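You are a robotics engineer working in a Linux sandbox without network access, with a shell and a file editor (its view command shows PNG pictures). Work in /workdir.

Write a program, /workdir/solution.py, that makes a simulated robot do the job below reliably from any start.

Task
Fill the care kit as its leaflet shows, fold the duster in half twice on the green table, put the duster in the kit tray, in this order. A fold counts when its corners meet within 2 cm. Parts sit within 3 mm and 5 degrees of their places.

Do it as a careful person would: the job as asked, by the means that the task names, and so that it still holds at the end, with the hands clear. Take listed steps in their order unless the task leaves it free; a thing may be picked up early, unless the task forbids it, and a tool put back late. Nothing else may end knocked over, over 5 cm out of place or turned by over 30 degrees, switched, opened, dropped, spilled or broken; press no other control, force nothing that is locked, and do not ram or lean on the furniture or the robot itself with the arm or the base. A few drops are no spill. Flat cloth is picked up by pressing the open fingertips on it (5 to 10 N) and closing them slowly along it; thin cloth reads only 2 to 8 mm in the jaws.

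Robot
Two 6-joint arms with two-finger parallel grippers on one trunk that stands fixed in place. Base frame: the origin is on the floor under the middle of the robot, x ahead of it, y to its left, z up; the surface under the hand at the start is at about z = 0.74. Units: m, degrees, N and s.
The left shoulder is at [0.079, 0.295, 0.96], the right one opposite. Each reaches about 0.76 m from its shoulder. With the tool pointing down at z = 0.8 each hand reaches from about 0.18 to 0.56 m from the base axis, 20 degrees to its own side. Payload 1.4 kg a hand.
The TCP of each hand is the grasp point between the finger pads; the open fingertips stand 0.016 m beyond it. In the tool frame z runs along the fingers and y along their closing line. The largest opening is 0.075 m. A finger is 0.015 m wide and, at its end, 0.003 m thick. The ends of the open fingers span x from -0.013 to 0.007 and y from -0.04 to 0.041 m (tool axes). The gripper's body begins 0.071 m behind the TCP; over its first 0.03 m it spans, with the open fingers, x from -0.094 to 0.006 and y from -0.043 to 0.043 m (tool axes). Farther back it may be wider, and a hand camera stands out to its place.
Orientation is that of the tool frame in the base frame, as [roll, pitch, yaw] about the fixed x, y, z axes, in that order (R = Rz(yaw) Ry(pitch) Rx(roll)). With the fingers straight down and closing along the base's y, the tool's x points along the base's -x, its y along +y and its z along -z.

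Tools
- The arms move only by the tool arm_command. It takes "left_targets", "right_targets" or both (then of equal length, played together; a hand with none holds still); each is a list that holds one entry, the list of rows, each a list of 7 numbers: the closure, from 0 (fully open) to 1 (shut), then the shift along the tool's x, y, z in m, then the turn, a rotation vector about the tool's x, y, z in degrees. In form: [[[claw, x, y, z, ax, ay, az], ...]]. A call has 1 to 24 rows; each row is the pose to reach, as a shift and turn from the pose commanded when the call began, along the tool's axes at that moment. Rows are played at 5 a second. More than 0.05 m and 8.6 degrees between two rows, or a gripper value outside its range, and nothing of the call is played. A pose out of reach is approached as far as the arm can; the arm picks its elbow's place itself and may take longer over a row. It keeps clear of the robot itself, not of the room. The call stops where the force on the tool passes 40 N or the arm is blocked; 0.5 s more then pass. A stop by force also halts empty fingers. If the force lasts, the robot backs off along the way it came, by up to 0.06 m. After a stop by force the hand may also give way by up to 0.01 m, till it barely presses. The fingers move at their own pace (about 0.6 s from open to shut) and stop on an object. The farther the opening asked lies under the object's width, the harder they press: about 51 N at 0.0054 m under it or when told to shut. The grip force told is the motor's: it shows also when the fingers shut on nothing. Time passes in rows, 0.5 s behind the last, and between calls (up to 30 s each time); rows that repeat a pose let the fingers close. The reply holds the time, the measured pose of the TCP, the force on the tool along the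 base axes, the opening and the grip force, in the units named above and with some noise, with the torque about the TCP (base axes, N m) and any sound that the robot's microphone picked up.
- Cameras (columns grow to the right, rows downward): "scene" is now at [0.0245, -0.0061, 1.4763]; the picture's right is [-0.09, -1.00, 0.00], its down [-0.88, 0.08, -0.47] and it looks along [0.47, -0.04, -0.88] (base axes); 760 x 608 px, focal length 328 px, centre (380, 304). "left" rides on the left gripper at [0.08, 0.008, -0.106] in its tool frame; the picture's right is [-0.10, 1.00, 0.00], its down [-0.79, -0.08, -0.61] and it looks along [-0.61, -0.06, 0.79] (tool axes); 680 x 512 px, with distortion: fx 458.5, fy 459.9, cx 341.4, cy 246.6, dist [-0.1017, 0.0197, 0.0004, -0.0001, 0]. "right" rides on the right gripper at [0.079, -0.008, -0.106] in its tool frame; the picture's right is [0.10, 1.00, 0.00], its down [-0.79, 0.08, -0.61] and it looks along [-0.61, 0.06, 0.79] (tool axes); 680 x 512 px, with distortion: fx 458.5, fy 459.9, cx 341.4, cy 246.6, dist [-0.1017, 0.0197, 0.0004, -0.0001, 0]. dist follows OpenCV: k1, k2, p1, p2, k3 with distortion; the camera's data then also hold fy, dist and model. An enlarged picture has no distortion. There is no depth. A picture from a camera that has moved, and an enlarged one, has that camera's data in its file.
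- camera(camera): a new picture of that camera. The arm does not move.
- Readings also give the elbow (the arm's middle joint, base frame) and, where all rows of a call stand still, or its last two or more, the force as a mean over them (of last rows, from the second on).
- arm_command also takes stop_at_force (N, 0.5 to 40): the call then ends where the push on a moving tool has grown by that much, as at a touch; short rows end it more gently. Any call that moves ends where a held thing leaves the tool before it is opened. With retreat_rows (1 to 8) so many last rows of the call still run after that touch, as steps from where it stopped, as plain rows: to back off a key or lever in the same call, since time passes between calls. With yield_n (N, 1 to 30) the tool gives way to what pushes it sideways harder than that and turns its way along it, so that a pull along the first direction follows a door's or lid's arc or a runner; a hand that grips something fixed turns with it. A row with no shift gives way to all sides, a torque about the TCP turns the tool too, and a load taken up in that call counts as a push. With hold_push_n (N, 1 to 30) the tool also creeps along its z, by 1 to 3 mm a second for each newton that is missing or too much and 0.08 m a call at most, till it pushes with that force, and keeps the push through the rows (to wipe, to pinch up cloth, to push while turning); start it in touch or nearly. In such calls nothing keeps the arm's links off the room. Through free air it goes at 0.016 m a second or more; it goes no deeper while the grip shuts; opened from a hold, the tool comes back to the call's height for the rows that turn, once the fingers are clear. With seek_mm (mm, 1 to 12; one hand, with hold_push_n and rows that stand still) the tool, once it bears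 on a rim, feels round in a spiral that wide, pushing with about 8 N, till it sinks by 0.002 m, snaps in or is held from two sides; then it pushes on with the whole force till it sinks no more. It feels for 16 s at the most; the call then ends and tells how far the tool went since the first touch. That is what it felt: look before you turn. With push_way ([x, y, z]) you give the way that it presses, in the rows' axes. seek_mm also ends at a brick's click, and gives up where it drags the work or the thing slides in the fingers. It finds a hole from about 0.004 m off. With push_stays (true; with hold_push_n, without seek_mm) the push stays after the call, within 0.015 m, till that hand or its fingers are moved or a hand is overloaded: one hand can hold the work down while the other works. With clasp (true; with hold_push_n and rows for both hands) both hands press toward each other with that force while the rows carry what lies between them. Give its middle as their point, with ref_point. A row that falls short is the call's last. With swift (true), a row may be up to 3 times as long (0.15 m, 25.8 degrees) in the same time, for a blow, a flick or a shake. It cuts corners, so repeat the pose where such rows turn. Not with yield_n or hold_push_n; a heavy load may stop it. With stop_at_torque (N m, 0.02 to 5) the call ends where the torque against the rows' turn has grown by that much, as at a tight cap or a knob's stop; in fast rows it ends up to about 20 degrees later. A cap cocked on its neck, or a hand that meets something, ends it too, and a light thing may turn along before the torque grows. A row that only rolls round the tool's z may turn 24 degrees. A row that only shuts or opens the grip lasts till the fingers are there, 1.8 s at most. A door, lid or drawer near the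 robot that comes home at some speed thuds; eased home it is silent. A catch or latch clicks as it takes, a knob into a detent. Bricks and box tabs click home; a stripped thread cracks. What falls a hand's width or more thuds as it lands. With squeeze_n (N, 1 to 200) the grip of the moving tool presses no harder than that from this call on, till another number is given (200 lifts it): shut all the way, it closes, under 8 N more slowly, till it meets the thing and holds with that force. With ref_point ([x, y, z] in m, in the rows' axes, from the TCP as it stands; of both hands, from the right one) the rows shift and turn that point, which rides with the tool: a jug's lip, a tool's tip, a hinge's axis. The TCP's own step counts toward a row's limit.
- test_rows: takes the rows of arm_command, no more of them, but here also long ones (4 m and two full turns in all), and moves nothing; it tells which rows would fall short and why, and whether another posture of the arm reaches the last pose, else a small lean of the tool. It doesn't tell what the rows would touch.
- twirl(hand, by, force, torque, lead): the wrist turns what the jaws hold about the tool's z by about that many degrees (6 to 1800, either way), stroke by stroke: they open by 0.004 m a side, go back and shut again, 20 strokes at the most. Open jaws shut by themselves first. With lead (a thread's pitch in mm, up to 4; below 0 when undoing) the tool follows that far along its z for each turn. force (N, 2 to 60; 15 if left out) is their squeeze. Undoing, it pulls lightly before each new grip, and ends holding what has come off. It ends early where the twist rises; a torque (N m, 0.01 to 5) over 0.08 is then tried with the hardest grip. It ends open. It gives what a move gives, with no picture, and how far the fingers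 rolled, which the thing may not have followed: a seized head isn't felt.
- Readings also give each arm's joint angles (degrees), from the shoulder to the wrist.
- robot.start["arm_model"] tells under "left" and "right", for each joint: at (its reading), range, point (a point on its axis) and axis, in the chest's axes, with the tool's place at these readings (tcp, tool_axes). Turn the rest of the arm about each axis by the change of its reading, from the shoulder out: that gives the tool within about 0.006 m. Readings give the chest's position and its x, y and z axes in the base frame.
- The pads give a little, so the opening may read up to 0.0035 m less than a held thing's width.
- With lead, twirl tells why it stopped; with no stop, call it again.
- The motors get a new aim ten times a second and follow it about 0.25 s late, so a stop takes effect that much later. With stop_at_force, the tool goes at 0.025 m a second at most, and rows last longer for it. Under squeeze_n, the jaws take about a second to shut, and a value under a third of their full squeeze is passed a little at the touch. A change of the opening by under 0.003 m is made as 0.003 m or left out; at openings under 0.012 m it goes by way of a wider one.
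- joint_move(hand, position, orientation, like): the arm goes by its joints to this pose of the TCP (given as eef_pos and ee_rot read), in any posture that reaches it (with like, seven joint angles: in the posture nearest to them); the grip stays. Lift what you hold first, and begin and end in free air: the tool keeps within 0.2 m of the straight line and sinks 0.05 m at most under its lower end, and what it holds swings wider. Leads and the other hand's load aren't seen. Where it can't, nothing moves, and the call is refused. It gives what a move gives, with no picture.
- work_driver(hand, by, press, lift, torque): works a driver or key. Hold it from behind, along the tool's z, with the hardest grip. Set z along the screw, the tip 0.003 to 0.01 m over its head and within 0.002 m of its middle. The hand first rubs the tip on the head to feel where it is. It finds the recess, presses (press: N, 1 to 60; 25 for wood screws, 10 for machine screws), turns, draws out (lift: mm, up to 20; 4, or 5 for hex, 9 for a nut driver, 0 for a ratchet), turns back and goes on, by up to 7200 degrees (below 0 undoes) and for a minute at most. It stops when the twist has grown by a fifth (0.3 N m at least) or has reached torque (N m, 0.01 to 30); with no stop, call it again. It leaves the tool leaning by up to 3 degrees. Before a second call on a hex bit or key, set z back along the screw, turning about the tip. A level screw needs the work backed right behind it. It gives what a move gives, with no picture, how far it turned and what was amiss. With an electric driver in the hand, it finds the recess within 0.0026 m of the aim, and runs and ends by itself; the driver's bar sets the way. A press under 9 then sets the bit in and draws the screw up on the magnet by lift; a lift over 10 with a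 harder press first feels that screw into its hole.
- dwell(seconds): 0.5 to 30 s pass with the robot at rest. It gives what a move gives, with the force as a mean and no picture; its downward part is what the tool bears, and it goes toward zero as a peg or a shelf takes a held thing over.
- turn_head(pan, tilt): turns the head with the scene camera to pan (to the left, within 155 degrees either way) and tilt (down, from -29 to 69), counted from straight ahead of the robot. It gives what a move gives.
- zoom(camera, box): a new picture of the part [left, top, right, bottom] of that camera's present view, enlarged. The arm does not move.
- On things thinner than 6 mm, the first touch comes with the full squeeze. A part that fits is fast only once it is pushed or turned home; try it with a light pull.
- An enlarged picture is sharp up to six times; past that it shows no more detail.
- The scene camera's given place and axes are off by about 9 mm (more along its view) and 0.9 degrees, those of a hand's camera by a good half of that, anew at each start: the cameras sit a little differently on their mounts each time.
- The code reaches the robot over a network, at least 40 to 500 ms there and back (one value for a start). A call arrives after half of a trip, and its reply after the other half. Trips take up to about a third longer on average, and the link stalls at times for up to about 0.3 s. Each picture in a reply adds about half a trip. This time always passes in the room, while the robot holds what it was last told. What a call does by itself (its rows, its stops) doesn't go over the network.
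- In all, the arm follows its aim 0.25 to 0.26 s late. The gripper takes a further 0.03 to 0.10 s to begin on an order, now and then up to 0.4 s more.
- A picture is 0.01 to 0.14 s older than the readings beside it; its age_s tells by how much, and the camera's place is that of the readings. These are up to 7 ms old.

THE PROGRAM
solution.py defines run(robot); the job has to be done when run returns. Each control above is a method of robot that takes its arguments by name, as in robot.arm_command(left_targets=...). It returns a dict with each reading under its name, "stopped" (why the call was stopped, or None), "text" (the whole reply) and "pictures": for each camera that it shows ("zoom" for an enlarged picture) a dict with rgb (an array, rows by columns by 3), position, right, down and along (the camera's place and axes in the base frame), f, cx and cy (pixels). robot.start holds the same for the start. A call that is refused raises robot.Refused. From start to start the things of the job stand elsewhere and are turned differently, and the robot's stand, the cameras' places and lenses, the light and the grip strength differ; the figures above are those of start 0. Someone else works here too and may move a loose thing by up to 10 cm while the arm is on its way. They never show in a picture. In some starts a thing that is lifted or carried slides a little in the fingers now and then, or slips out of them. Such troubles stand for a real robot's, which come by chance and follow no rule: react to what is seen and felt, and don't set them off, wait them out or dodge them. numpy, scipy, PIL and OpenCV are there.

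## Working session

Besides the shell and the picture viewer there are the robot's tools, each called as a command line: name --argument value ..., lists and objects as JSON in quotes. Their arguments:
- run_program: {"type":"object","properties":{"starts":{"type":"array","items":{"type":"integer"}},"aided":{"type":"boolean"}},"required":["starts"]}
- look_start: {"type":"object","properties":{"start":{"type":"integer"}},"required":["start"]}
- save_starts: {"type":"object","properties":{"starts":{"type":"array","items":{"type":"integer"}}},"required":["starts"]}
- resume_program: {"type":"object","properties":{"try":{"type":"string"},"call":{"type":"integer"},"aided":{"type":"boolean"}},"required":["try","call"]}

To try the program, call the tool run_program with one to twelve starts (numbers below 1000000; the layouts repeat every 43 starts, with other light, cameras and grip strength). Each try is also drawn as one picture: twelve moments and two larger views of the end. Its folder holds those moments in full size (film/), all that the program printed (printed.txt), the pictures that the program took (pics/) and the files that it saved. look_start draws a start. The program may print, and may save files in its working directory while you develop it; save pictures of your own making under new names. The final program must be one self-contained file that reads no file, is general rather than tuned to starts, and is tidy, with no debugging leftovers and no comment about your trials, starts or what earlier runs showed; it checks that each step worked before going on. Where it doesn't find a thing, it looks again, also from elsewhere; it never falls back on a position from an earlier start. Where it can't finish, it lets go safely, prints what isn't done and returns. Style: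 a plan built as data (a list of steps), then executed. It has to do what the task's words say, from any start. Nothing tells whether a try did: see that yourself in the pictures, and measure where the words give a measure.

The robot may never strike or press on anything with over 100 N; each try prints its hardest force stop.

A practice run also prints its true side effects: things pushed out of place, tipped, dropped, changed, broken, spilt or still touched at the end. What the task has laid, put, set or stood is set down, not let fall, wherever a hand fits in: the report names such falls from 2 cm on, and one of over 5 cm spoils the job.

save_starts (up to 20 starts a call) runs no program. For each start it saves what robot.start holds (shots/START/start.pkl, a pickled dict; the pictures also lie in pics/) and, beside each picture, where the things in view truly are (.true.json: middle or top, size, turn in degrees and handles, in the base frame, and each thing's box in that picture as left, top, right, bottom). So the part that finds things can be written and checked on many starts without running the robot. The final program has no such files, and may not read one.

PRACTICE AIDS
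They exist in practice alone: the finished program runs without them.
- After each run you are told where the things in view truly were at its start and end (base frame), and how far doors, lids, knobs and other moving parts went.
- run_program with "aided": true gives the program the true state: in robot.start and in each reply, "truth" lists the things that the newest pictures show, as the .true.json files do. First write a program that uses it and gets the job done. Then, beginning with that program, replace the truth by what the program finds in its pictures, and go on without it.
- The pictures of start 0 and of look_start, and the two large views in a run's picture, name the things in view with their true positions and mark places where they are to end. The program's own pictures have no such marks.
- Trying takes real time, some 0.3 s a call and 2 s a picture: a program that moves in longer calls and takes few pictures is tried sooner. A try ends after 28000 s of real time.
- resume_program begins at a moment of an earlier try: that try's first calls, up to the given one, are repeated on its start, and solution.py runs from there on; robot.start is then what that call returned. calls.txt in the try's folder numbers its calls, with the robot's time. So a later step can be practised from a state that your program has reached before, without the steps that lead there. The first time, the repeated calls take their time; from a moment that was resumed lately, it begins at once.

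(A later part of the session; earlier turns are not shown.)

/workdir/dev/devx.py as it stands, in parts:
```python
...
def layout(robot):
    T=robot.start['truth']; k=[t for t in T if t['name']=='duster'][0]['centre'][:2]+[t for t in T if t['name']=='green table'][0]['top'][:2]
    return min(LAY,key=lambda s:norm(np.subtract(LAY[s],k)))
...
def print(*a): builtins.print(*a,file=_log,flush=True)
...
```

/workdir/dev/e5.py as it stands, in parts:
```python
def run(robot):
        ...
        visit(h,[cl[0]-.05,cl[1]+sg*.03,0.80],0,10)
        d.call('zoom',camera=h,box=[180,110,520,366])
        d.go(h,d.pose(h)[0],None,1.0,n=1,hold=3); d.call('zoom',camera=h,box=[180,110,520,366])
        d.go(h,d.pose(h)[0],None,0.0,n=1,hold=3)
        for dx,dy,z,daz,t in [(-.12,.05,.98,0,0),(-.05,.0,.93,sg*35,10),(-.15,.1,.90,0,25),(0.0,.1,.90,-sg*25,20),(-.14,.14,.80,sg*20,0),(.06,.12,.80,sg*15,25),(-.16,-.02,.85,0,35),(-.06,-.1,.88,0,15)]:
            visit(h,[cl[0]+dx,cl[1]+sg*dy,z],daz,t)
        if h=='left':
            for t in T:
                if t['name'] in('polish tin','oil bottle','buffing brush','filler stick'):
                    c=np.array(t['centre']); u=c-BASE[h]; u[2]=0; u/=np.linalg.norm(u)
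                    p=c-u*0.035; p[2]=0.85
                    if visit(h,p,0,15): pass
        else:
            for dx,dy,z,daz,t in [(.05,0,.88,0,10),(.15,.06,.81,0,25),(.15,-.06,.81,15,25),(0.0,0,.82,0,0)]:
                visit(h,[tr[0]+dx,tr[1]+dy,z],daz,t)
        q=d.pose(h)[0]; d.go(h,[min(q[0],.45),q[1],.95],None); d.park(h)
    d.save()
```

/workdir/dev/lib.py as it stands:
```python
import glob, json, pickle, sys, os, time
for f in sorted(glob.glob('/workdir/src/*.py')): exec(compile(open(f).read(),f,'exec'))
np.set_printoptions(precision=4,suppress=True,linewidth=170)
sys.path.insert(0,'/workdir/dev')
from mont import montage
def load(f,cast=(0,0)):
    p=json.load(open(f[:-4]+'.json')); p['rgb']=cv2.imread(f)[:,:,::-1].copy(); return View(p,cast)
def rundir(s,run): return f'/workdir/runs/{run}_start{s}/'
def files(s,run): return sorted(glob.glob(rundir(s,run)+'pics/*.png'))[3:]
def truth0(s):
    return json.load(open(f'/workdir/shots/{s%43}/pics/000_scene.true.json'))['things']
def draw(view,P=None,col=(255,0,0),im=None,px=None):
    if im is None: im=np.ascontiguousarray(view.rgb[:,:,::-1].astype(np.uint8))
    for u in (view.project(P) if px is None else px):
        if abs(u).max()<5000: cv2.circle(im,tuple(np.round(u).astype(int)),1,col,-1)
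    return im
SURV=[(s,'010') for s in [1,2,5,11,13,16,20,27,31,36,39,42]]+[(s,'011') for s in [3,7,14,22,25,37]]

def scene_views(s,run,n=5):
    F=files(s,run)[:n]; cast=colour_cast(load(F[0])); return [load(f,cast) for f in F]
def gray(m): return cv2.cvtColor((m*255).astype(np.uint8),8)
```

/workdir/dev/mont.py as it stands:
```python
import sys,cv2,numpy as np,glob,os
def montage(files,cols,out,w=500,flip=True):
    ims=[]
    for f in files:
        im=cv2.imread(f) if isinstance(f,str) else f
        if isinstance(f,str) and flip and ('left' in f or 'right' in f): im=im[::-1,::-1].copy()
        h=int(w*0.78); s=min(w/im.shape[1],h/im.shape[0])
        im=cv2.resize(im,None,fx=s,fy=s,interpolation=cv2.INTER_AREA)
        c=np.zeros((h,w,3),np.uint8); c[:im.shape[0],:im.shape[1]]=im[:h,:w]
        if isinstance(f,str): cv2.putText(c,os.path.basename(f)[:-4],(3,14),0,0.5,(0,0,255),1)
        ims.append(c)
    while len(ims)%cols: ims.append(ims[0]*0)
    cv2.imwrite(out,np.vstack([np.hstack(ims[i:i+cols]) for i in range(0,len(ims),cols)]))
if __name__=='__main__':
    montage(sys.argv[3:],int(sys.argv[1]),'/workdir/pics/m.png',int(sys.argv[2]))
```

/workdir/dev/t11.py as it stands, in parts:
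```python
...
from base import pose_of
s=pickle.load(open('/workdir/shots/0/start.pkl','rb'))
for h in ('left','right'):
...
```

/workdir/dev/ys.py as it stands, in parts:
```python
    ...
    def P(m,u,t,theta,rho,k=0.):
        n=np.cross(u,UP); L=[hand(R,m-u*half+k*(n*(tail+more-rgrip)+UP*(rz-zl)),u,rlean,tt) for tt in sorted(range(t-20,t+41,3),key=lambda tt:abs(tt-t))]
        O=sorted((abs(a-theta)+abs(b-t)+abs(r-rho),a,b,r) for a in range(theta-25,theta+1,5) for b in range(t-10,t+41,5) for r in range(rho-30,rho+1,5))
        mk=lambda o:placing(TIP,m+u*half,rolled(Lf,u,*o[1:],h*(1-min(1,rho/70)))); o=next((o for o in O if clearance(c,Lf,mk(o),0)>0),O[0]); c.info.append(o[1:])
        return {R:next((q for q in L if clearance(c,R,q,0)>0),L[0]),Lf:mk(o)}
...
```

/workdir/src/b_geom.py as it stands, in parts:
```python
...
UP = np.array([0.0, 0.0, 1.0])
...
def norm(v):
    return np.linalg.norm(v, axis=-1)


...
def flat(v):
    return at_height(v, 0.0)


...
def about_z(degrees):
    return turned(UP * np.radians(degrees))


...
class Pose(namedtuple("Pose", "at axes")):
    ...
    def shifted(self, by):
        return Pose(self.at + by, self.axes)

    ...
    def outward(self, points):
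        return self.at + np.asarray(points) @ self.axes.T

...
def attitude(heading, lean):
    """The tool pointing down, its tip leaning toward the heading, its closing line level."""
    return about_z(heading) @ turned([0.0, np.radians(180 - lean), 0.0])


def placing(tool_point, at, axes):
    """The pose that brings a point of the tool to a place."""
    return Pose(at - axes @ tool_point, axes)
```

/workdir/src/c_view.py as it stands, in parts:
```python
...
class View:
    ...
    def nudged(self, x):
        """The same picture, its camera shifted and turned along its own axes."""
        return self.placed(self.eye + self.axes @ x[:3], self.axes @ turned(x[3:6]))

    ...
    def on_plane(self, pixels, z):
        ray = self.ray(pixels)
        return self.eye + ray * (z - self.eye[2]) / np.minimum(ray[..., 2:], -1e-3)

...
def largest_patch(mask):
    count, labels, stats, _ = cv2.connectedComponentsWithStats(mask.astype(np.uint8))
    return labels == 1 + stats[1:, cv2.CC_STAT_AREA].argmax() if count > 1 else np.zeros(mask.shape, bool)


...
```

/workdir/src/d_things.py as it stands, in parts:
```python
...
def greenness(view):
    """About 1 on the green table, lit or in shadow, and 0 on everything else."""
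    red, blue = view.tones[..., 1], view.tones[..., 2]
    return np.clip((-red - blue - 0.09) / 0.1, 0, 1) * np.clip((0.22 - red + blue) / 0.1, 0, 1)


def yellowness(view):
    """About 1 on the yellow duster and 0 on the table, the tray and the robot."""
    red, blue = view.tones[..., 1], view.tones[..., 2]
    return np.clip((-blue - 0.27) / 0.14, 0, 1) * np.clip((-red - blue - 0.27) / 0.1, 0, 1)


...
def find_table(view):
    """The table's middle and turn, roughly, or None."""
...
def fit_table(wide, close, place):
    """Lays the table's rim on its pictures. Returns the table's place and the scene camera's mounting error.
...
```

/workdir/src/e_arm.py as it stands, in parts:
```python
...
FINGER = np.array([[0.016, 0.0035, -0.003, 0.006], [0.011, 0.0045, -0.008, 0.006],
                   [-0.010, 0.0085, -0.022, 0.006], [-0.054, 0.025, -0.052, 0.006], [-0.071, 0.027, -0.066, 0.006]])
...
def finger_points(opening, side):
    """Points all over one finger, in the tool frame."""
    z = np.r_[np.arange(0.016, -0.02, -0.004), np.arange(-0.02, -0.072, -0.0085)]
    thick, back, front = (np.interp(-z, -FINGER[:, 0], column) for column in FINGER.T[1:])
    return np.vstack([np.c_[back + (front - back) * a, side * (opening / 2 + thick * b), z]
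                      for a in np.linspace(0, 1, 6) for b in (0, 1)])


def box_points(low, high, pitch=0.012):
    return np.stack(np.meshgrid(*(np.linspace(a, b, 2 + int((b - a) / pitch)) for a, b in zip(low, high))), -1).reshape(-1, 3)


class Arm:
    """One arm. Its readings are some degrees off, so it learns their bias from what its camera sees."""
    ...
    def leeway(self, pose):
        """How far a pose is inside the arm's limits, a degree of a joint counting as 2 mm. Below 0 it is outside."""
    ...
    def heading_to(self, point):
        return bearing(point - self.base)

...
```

View /workdir/pics/m.png

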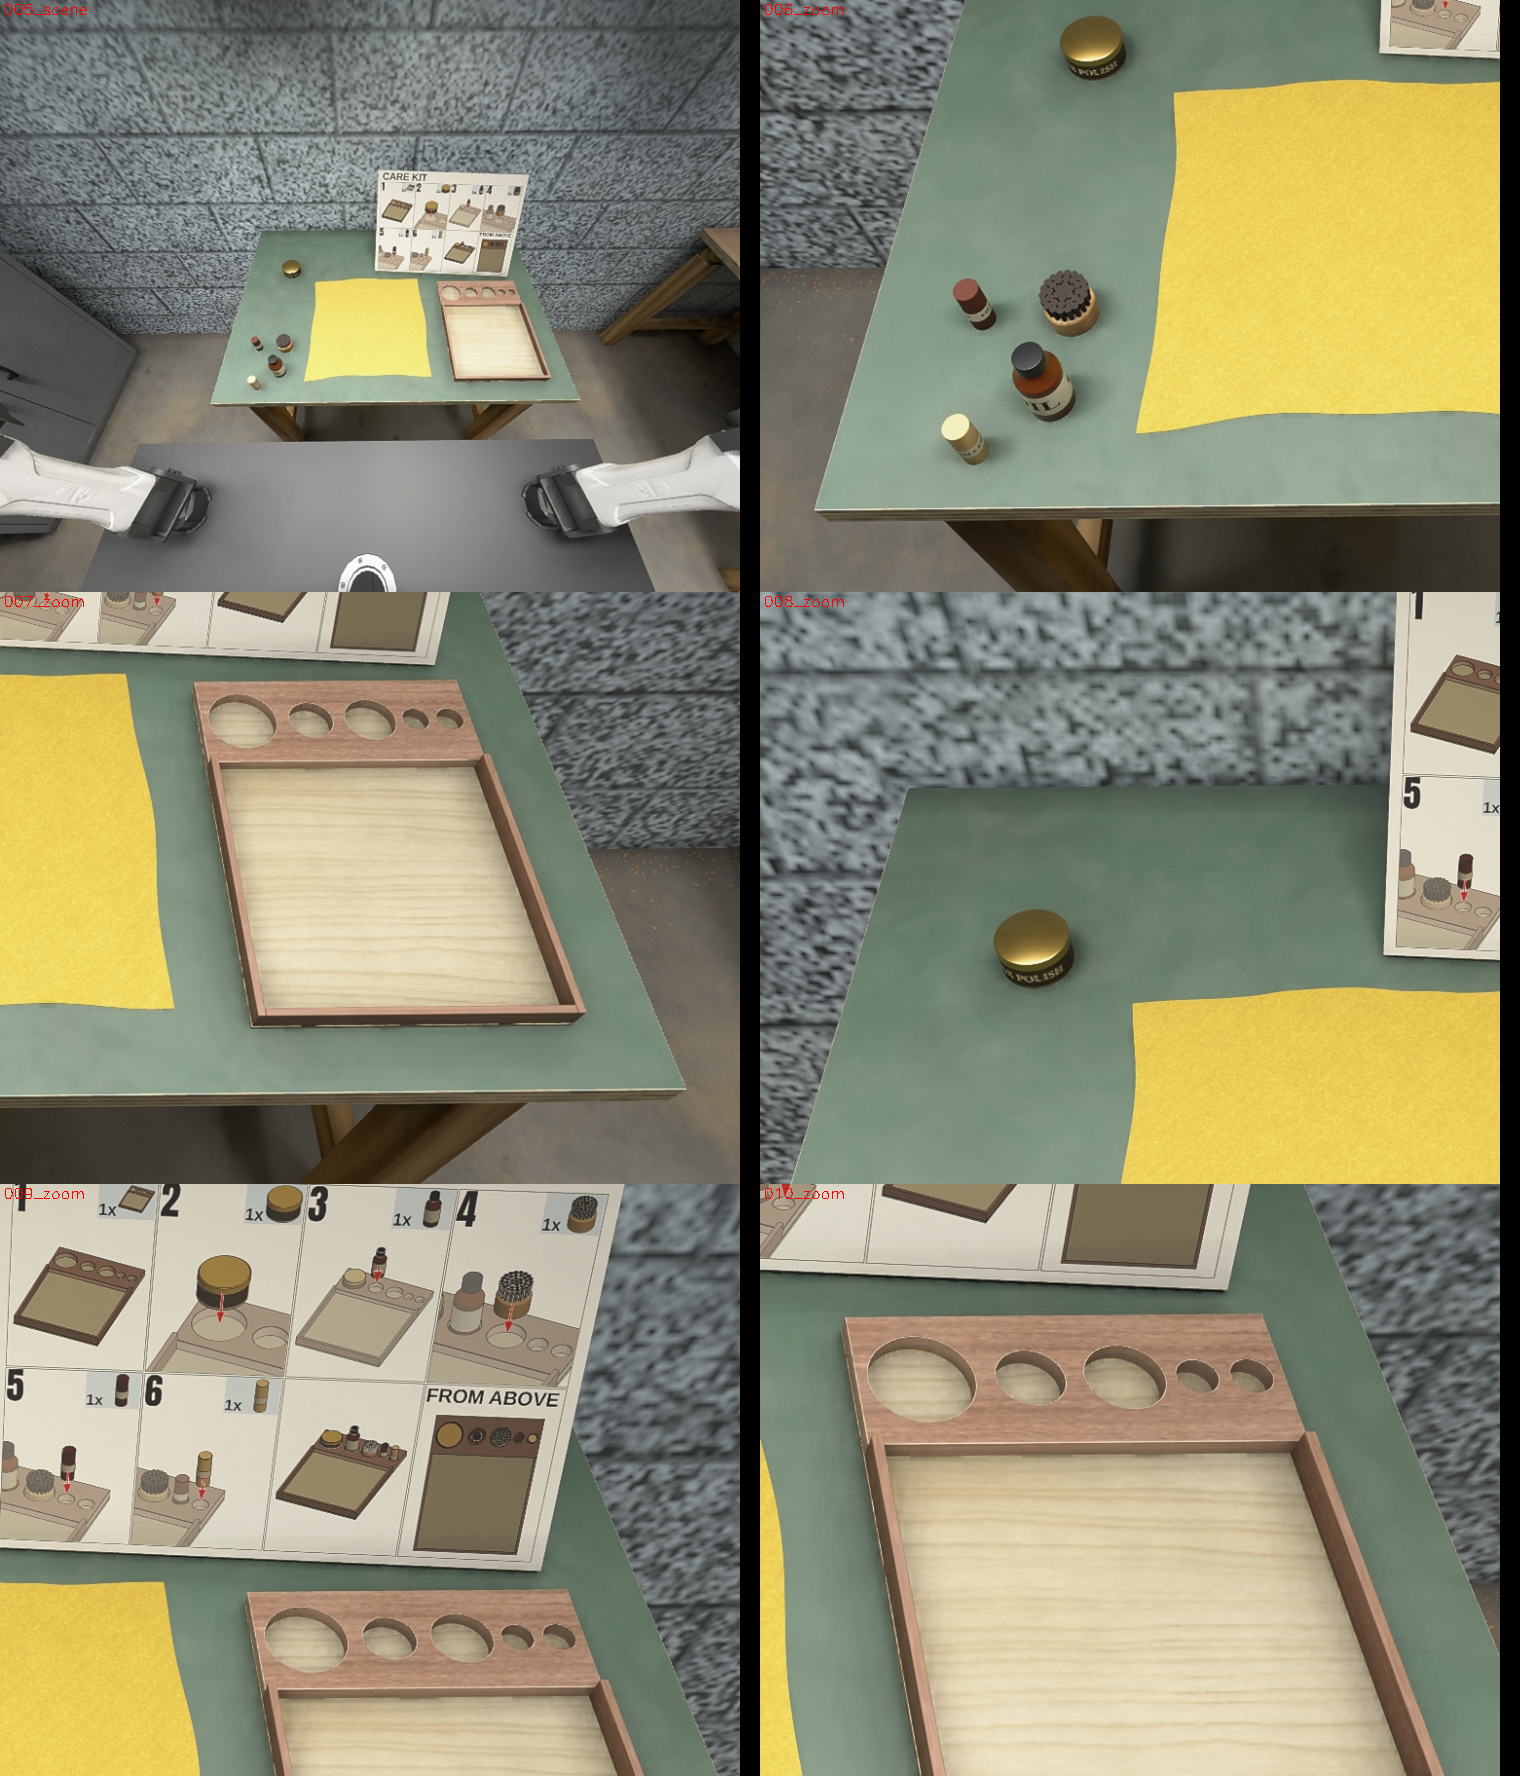

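```bash
cd /workdir
cat > dev/t40.py <<'E'
exec(open('/workdir/dev/lib.py').read())
# leaflet foot + top from the surveys
ims=[]
for s,run in SURV:
    V=scene_views(s,run); place=find_table(V[0]); place,x,n=fit_table(V[0],V[1:5],place)
    v=V[4].nudged(x); lv=v.tones
    m=(greenness(v)<.3)&(yellowness(v)<.3)&(v.smooth.min(2)>140)
    px=np.stack(np.meshgrid(np.arange(v.size[0]),np.arange(v.size[1])),-1); P=(v.on_plane(px,.74)-[place[0],place[1],0])@about_z(np.degrees(place[2]))
    m&=(P[...,0]>.056); m=cv2.morphologyEx(m.astype(np.uint8),cv2.MORPH_OPEN,np.ones((3,3))); m=largest_patch(m)
    Q=P[m]; out=[]
    for y in np.arange(-.4,.1,.1):
        k=abs(Q[:,1]-y)<.005; out.append(round(Q[k,0].min()*1e3) if k.any() else None)
    print(s,place.round(3),out); ims.append(v.rgb[:,:,::-1].astype(np.uint8))
montage(ims,6,'/workdir/pics/m.png',300)
E
python3 dev/t40.py
```

```text
1 [ 0.581 -0.063  0.009] [125, 91, 98, 105, 111]
2 [ 0.538  0.081 -0.001] [119, 117, 116, 114, 112]
5 [ 0.583 -0.021 -0.007] [117, 87, 95, 102, 110]
11 [ 0.589 -0.135 -0.008] [85, 89, 96, 104, 111]
13 [ 0.576  0.069 -0.014] [396, 119, 118, 119, 118]
16 [ 0.489  0.031 -0.006] [213, 106, 103, 99, 96]
20 [ 0.534 -0.031 -0.004] [148, 96, 103, 108, 115]
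27 [ 0.592 -0.106  0.022] [124, 88, 90, 93, 95]
31 [ 0.579 -0.067  0.   ] [112, 102, 108, 115, 120]
36 [ 0.584  0.023 -0.01 ] [446, 102, 99, 97, 94]
39 [0.58  0.082 0.005] [113, 105, 99, 92, 84]
42 [ 0.635  0.085 -0.005] [189, 90, 92, 93, 94]
3 [ 0.579 -0.026  0.007] [138, 85, 85, 85, 86]
7 [ 0.533 -0.058  0.017] [120, 111, 101, 92, 82]
14 [ 0.614  0.021 -0.   ] [161, 108, 109, 111, 113]
22 [ 0.489  0.027 -0.012] [320, 113, 108, 103, 98]
25 [ 0.577 -0.023  0.002] [147, 89, 96, 103, 110]
37 [0.582 0.034 0.004] [109, 103, 96, 90, 233]
```

View /workdir/pics/m.png

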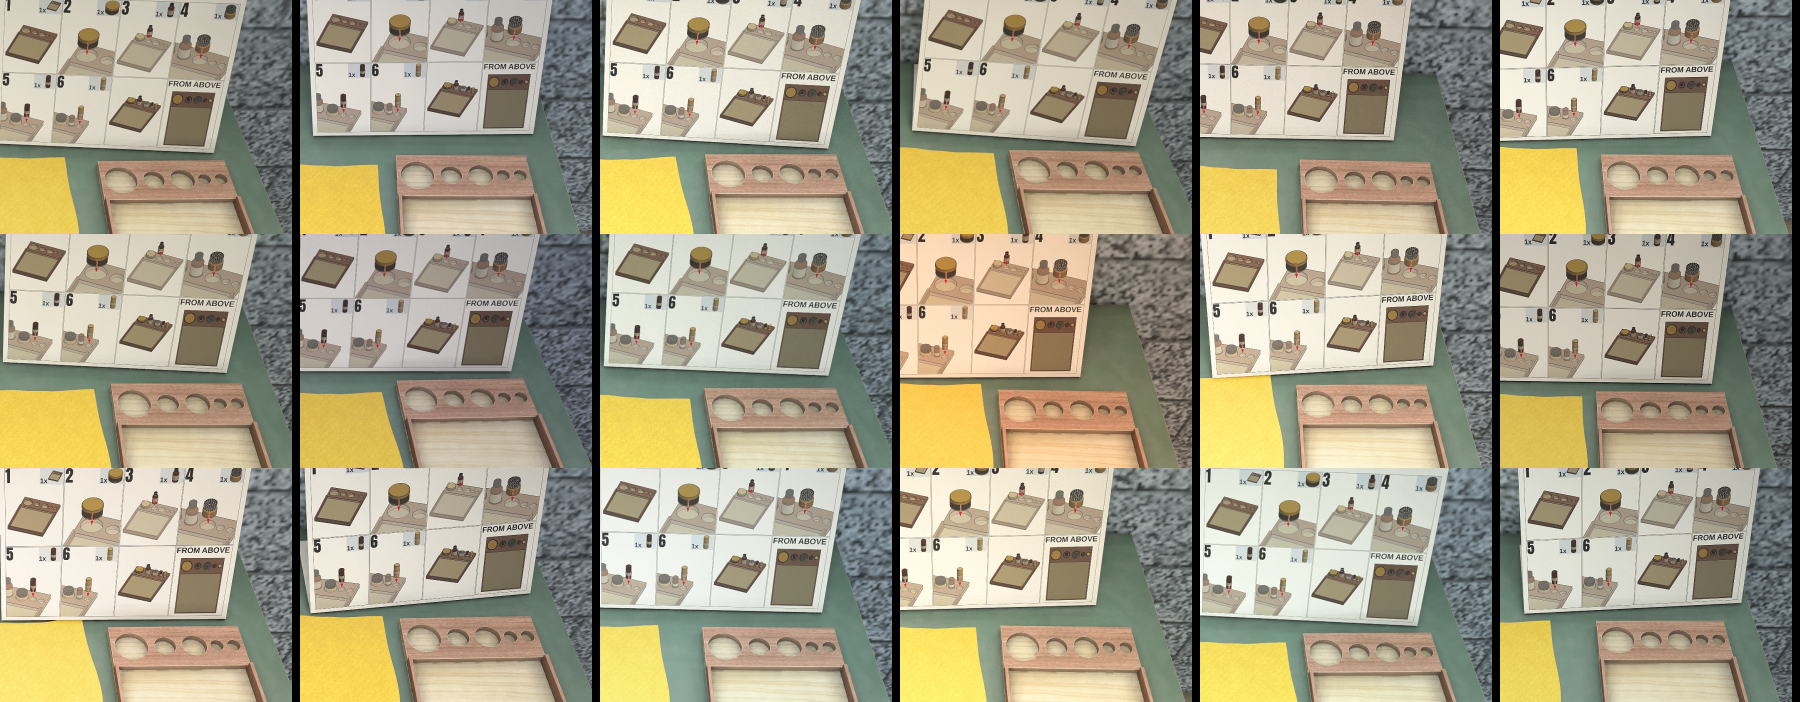

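```bash
cd /workdir; cat > dev/t41.py <<'E'
exec(open('/workdir/dev/lib.py').read())
st=pickle.load(open('/workdir/shots/0/start.pkl','rb')); L,R=Arm('left',st),Arm('right',st)
FINGER[:,2]=[-.004,-.011,-.03,-.074,-.094]
HAND=np.vstack([box_points((-.094,-.05,-.101),(.006,.05,-.071),.015),box_points((.068,-.028,-.137),(.108,.028,-.097),.01),box_points((0,-.02,-.16),(.07,.02,-.11),.02),box_points((-.075,-.035,-.2),(-.01,.035,-.1),.02)])
SEC={'polish tin':[(.028,.03)],'oil bottle':[(.017,.06),(.011,.078)],'buffing brush':[(.02,.038)],'filler stick':[(.0095,.05)]}
TIPZ={'polish tin':(.014,),'oil bottle':(.03,.038),'buffing brush':(.011,),'filler stick':(.022,.032)}
GP=np.array([-.004,0,.002])
def cyl(P,c,r,h):
    a=norm(P[:,:2]-c[:2])-r; b=P[:,2]-c[2]-h; return np.where((a>0)&(b>0),np.hypot(a,b),np.maximum(a,b))
def box(P,lo,hi):
    d=np.maximum(np.array(lo)-P,P-np.array(hi)); return norm(np.maximum(d,0))+np.minimum(d.max(1),0)
def plan(a,name,foot,others,tb,open_by,tray=None):
    out=[]; w=min(.075,2*SEC[name][0][0]+open_by); F=np.vstack([finger_points(w,s) for s in(-1,1)]); PTS=np.vstack([F,HAND])
    for tz in TIPZ[name]:
      for turn in range(-70,71,10):
        for lean in range(0,60,3):
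            A=attitude(a.heading_to(foot)+turn,lean); p=placing(GP,foot,A); p=p.shifted(UP*(foot[2]+tz-p.outward(F)[:,2].min()))
            lw=a.leeway(p)
            if lw<.004: continue
            P=p.outward(PTS); H=P[len(F):]
            d=[H[:,2].min()-.74,np.maximum(P[:,0]-.165,P[:,2]-.84).min(),np.maximum(tb[0]+.08+.25*(P[:,2]-.74)-P[:,0],P[:,1]-tb[1]-.11).min()]
            if tray is not None: d+=[box(H-tray,(-.158,-.118,0),(.07,.118,.766)).min()]
            d+=[cyl(P,c,r,h).min() for n,c in others for r,h in SEC[n]]
            out.append((min(min(d),lw-.002,.012)-.00003*(lean+abs(turn)),min(d),lw,turn,lean,tz,int(np.argmin(d))))
    return max(out) if out else None
order=['polish tin','oil bottle','buffing brush','filler stick','filler stick']
HY=[.0812,.0217,-.0299,-.0696,-.0994]
seen=set()
for s in range(43):
    T=truth0(s); tb=[t for t in T if t['name']=='green table'][0]['top']
    parts=[(t['name'],np.array(t['centre'][:2]+[.74])) for t in T if t['name'] in SEC]; parts.sort(key=lambda p:order.index(p[0]))
    if len(parts)<5: print(s,'only',len(parts))
    for i,(n,c) in enumerate(parts):
        b=plan(L,n,c,[p for j,p in enumerate(parts) if j>i or (j==3 and i==4)],tb,.022)
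        if b is None or b[0]<.007: print(s,n,c[:2],'r',round(norm(flat(c-L.base)),3),b and np.round(b,4))
    if (tb[0],tb[1]) not in seen and tb[0]>.6 or (tb[0],tb[1]) not in seen and tb[0]<.5:
        seen.add((tb[0],tb[1])); tray=np.array([tb[0]-.105,tb[1]-.266,0]); H=[(n,tray+[.114,y,.745]) for n,y in zip(order,HY)]
        print('  INSERT',tb[:2],[(lambda b:b and (round(b[1]*1e3),round(b[2]*1e3),*b[3:5]))(plan(R,n,c,H[:i],tb,.008,tray)) for i,(n,c) in enumerate(H)])
E
time python3 dev/t41.py
```

```text
5 filler stick [0.717 0.093] r 0.689 [ -0.0248  -0.0222   0.0055 -30.      57.       0.032    2.    ]
13 polish tin [0.687 0.237] r 0.63 [  0.0068   0.0094   0.0226 -40.      48.       0.014    2.    ]
  INSERT [0.635, 0.03] [(40, 19, 0, 30), (13, 26, 10, 30), (13, 32, 50, 42), (8, 15, -60, 45), (4, 9, 60, 42)]
  INSERT [0.485, 0.03] [(14, 86, 0, 12), (12, 84, 0, 9), (13, 77, -70, 0), (11, 86, -70, 33), (10, 74, -70, 0)]
  INSERT [0.635, -0.02] [(47, 16, 0, 27), (12, 19, 10, 27), (16, 16, 60, 45), (9, 12, -60, 45), (3, 11, -50, 36)]
  INSERT [0.635, -0.07] [(47, 22, 0, 27), (13, 16, 20, 27), (11, 13, 60, 45), (8, 15, -50, 39), (3, 9, -50, 39)]
38 filler stick [0.694 0.173] r 0.647 [  0.0059   0.0086   0.0141 -40.      51.       0.022    2.    ]
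42 filler stick [0.755 0.374] r 0.699 [ 0.0063  0.008   0.0187  0.     57.      0.032   0.    ]
  INSERT [0.635, 0.08] [(32, 17, 0, 33), (12, 18, 0, 30), (14, 20, 50, 39), (7, 13, -60, 45), (6, 10, 60, 42)]
real	1m46.323s
user	1m44.105s
sys	0m0.115s
```

```bash
cd /workdir; python3 dev/mont.py 3 560 $(ls runs/011_start3/pics/*left.png | sed -n '8,13p'); cat dev/yl.py | head -30; cat dev/yn.py | head -30
```

```text
def both(c,m,u,half,leans,tilt,spare=.012):
    best=None
    for t in sorted(np.arange(-45,46,3.),key=lambda t:abs(t-tilt)):
        P={a:hand(a,m+u*half*a.side,u,l,t) for a,l in zip(c.arms,leans)}; r=min(room(a,p) for a,p in P.items())
        if best is None or r>best[0]: best=r,t,P
        if r>spare: break
    c.info.append((round(best[1]),round(best[0]*1e3))); return best[2]
def lean_of(p): return np.degrees(np.arccos(-p.axes[2,2]))
def upright(c,a,at,u,lean):
    opts=[placing(TIP,at,attitude(bearing(-u*a.side)+t*a.side,l)) for _,l,t in sorted((l-lean+1.3*abs(t),l,t) for l in range(lean,36,3) for t in range(-20,36,5))]
    return next((p for p in opts if room(a,p)>.012),None) or max(opts,key=lambda p:room(a,p))
def nip(c,poses,w,force,hover=.004):
    arms=list(poses); c.grip(arms,w,limp=True)
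    for a,p in poses.items():
        if norm(a.pose.at-p.at)>.08: c.travel(a,p.shifted(-p.axes[:,2]*.04),height=.84)
    low={a:p.shifted(UP*hover) for a,p in poses.items()}
    c.move({a:[p.shifted(UP*.012),p] for a,p in low.items()},step=.01,limp=True); c.settle(low,.0007)
    off=lambda:[ints(a.pose.outward(TIP)-p.outward(TIP)) for a,p in poses.items()]; o0=off()
    c.grip(arms,w,7,hold_push_n=force,push_way=down(c,arms),limp=True); o1=off()
    if c.left in arms: peek(c,c.left,'on')
    ws=[w]*2+list(np.linspace(w,0,int(w/.0032)+1)[1:])+[0]*2
    c.play({a:[(a.reading,x) for x in ws] for a in arms},limp=True,hold_push_n=force,push_way=down(c,arms))
    print(' nip',o0,o1,off(),[(mm(a.width),round(a.squeeze)) for a in arms],c.stopped and c.stopped[:40]); return {a:a.pose.outward(TIP) for a in arms}
def pfold(c,C,who='L',delta=.008,s=.004,leans=(22,26),force=6,w=.037,ic=.022,back=0.,drag=.04,tilt=30,z=.008,pull=.001):
    R,Lf=c.right,c.left; c.info=[]; c.survey_duster()
    n=unit(flat(C[1]+C[2]-C[0]-C[3])); u=np.cross(UP,n); M=at_height((C[0]+C[1])/2-u*.08,TABLE_Z); t0,t1=ends(c.rim,M,u,.02)
    MT=M+n*((C[2]+C[3]-C[0]-C[1])@n/2); rel=lambda D:ints(np.c_[(D-C)@n,(D-C)@u]); print(' edge seen-true',mm(t1-.08))
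    if who=='L' and delta:
        nip(c,{Lf:upright(c,Lf,MT+u*(t1-.024),u,16)},.037,6); P=Lf.pose
        c.move({Lf:[P.shifted(UP*.005),P.shifted(UP*.005-u*delta),P.shifted(UP*.003-u*delta)]},step=.004,limp=True)
def spin(c,way=1,offset=15,r=.10,force=3,stretch=.002,rows=22,gy=.015):
    M,u,K=rect(c); u=u*np.sign(-u[1]*way); h=bearing(u); G=np.array([np.clip(.47,c.x0+.2,c.x0+.232),max(0.,c.table[1]+gy),TABLE_Z])
    def at(k): return {a:M+(G-M)*[min(1,1.5*k),np.clip(2*k-1,0,1),0]-way*a.side*dirv(h*(1-k)-offset*way)*(r+stretch*k) for a in c.arms}
    def path(k):
        P={}
        for a,p in at(k).items():
            head=.45*a.heading_to(p)-.55*90*a.side
            P[a]=next((q for q in (placing(TIP,p,attitude(head-(head-a.heading_to(p))*max(0,l-34)/14,l)) for l in range(22,45)) if a.reaches(q,.015)),placing(TIP,p,attitude(a.heading_to(p),44)))
        return P
    P=path(0); c.grip(c.arms,0)
    for a,p in P.items(): c.travel(a,p.shifted(UP*.03),height=.84)
    c.move({a:[p.shifted(UP*.006)] for a,p in P.items()},step=.01); pw=down(c,c.arms)
    c.grip(list(P),0,7,hold_push_n=force,push_way=pw); dz={a:(a.pose.outward(TIP)-P[a].outward(TIP))[2] for a in P}
    W=[path(k) for k in np.linspace(0,1,rows+1)[1:]]; W+=W[-1:]*2
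    c.play({a:[(a.aim(w[a].shifted(UP*dz[a])),0) for w in W] for a in P},limp=True,hold_push_n=force,push_way=pw)
    c.move({a:[a.pose.shifted(UP*.04)] for a in P},step=.01); clear(c,list(P))
    C=cloth(c,'_turned',G); print('spun',c.stopped,'GAPS',ints((C[3]-C[0])[:2]),ints((C[2]-C[1])[:2]),'angle',round(bearing(way*(C[1]+C[2]-C[0]-C[3])))); return C
def arch(c,P,w0,w1,force):
    arms=list(P); c.grip(arms,w0)
    for a,p in P.items(): c.travel(a,p.shifted(-p.axes[:,2]*.04),height=.84)
    low={a:p.shifted(UP*.006) for a,p in P.items()}
    c.move({a:[p] for a,p in low.items()},step=.01); c.settle(low)
    ws=[w0]*7+np.repeat(np.linspace(w0,w1,9)[1:],2).tolist()+[w1]
    c.play({a:[(a.reading,x) for x in ws] for a in arms},limp=True,hold_push_n=force,push_way=down(c,arms))
    print(' arch',[ints(a.pose.outward(TIP)-p.outward(TIP)) for a,p in P.items()],c.stopped and c.stopped[:60]); return np.mean([a.pose.outward(TIP) for a in arms],0)
def lower_tip(A,w): return np.array([.0015,-np.sign(A[2,1])*(w/2+.0035),.016])
def spatula(a,at,u,theta,w):
    A=edge_axes(-u*a.side,theta,-XX); return placing(lower_tip(A,w),at,A)
BOX=(130,60,550,376)
def face_grip(c,C,D=.09,th=(65,48),w=(.056,.05),depth=(.024,.026),gap=.002,ia=.017,stroke=.028,force=9,shut=(53,48)):
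```

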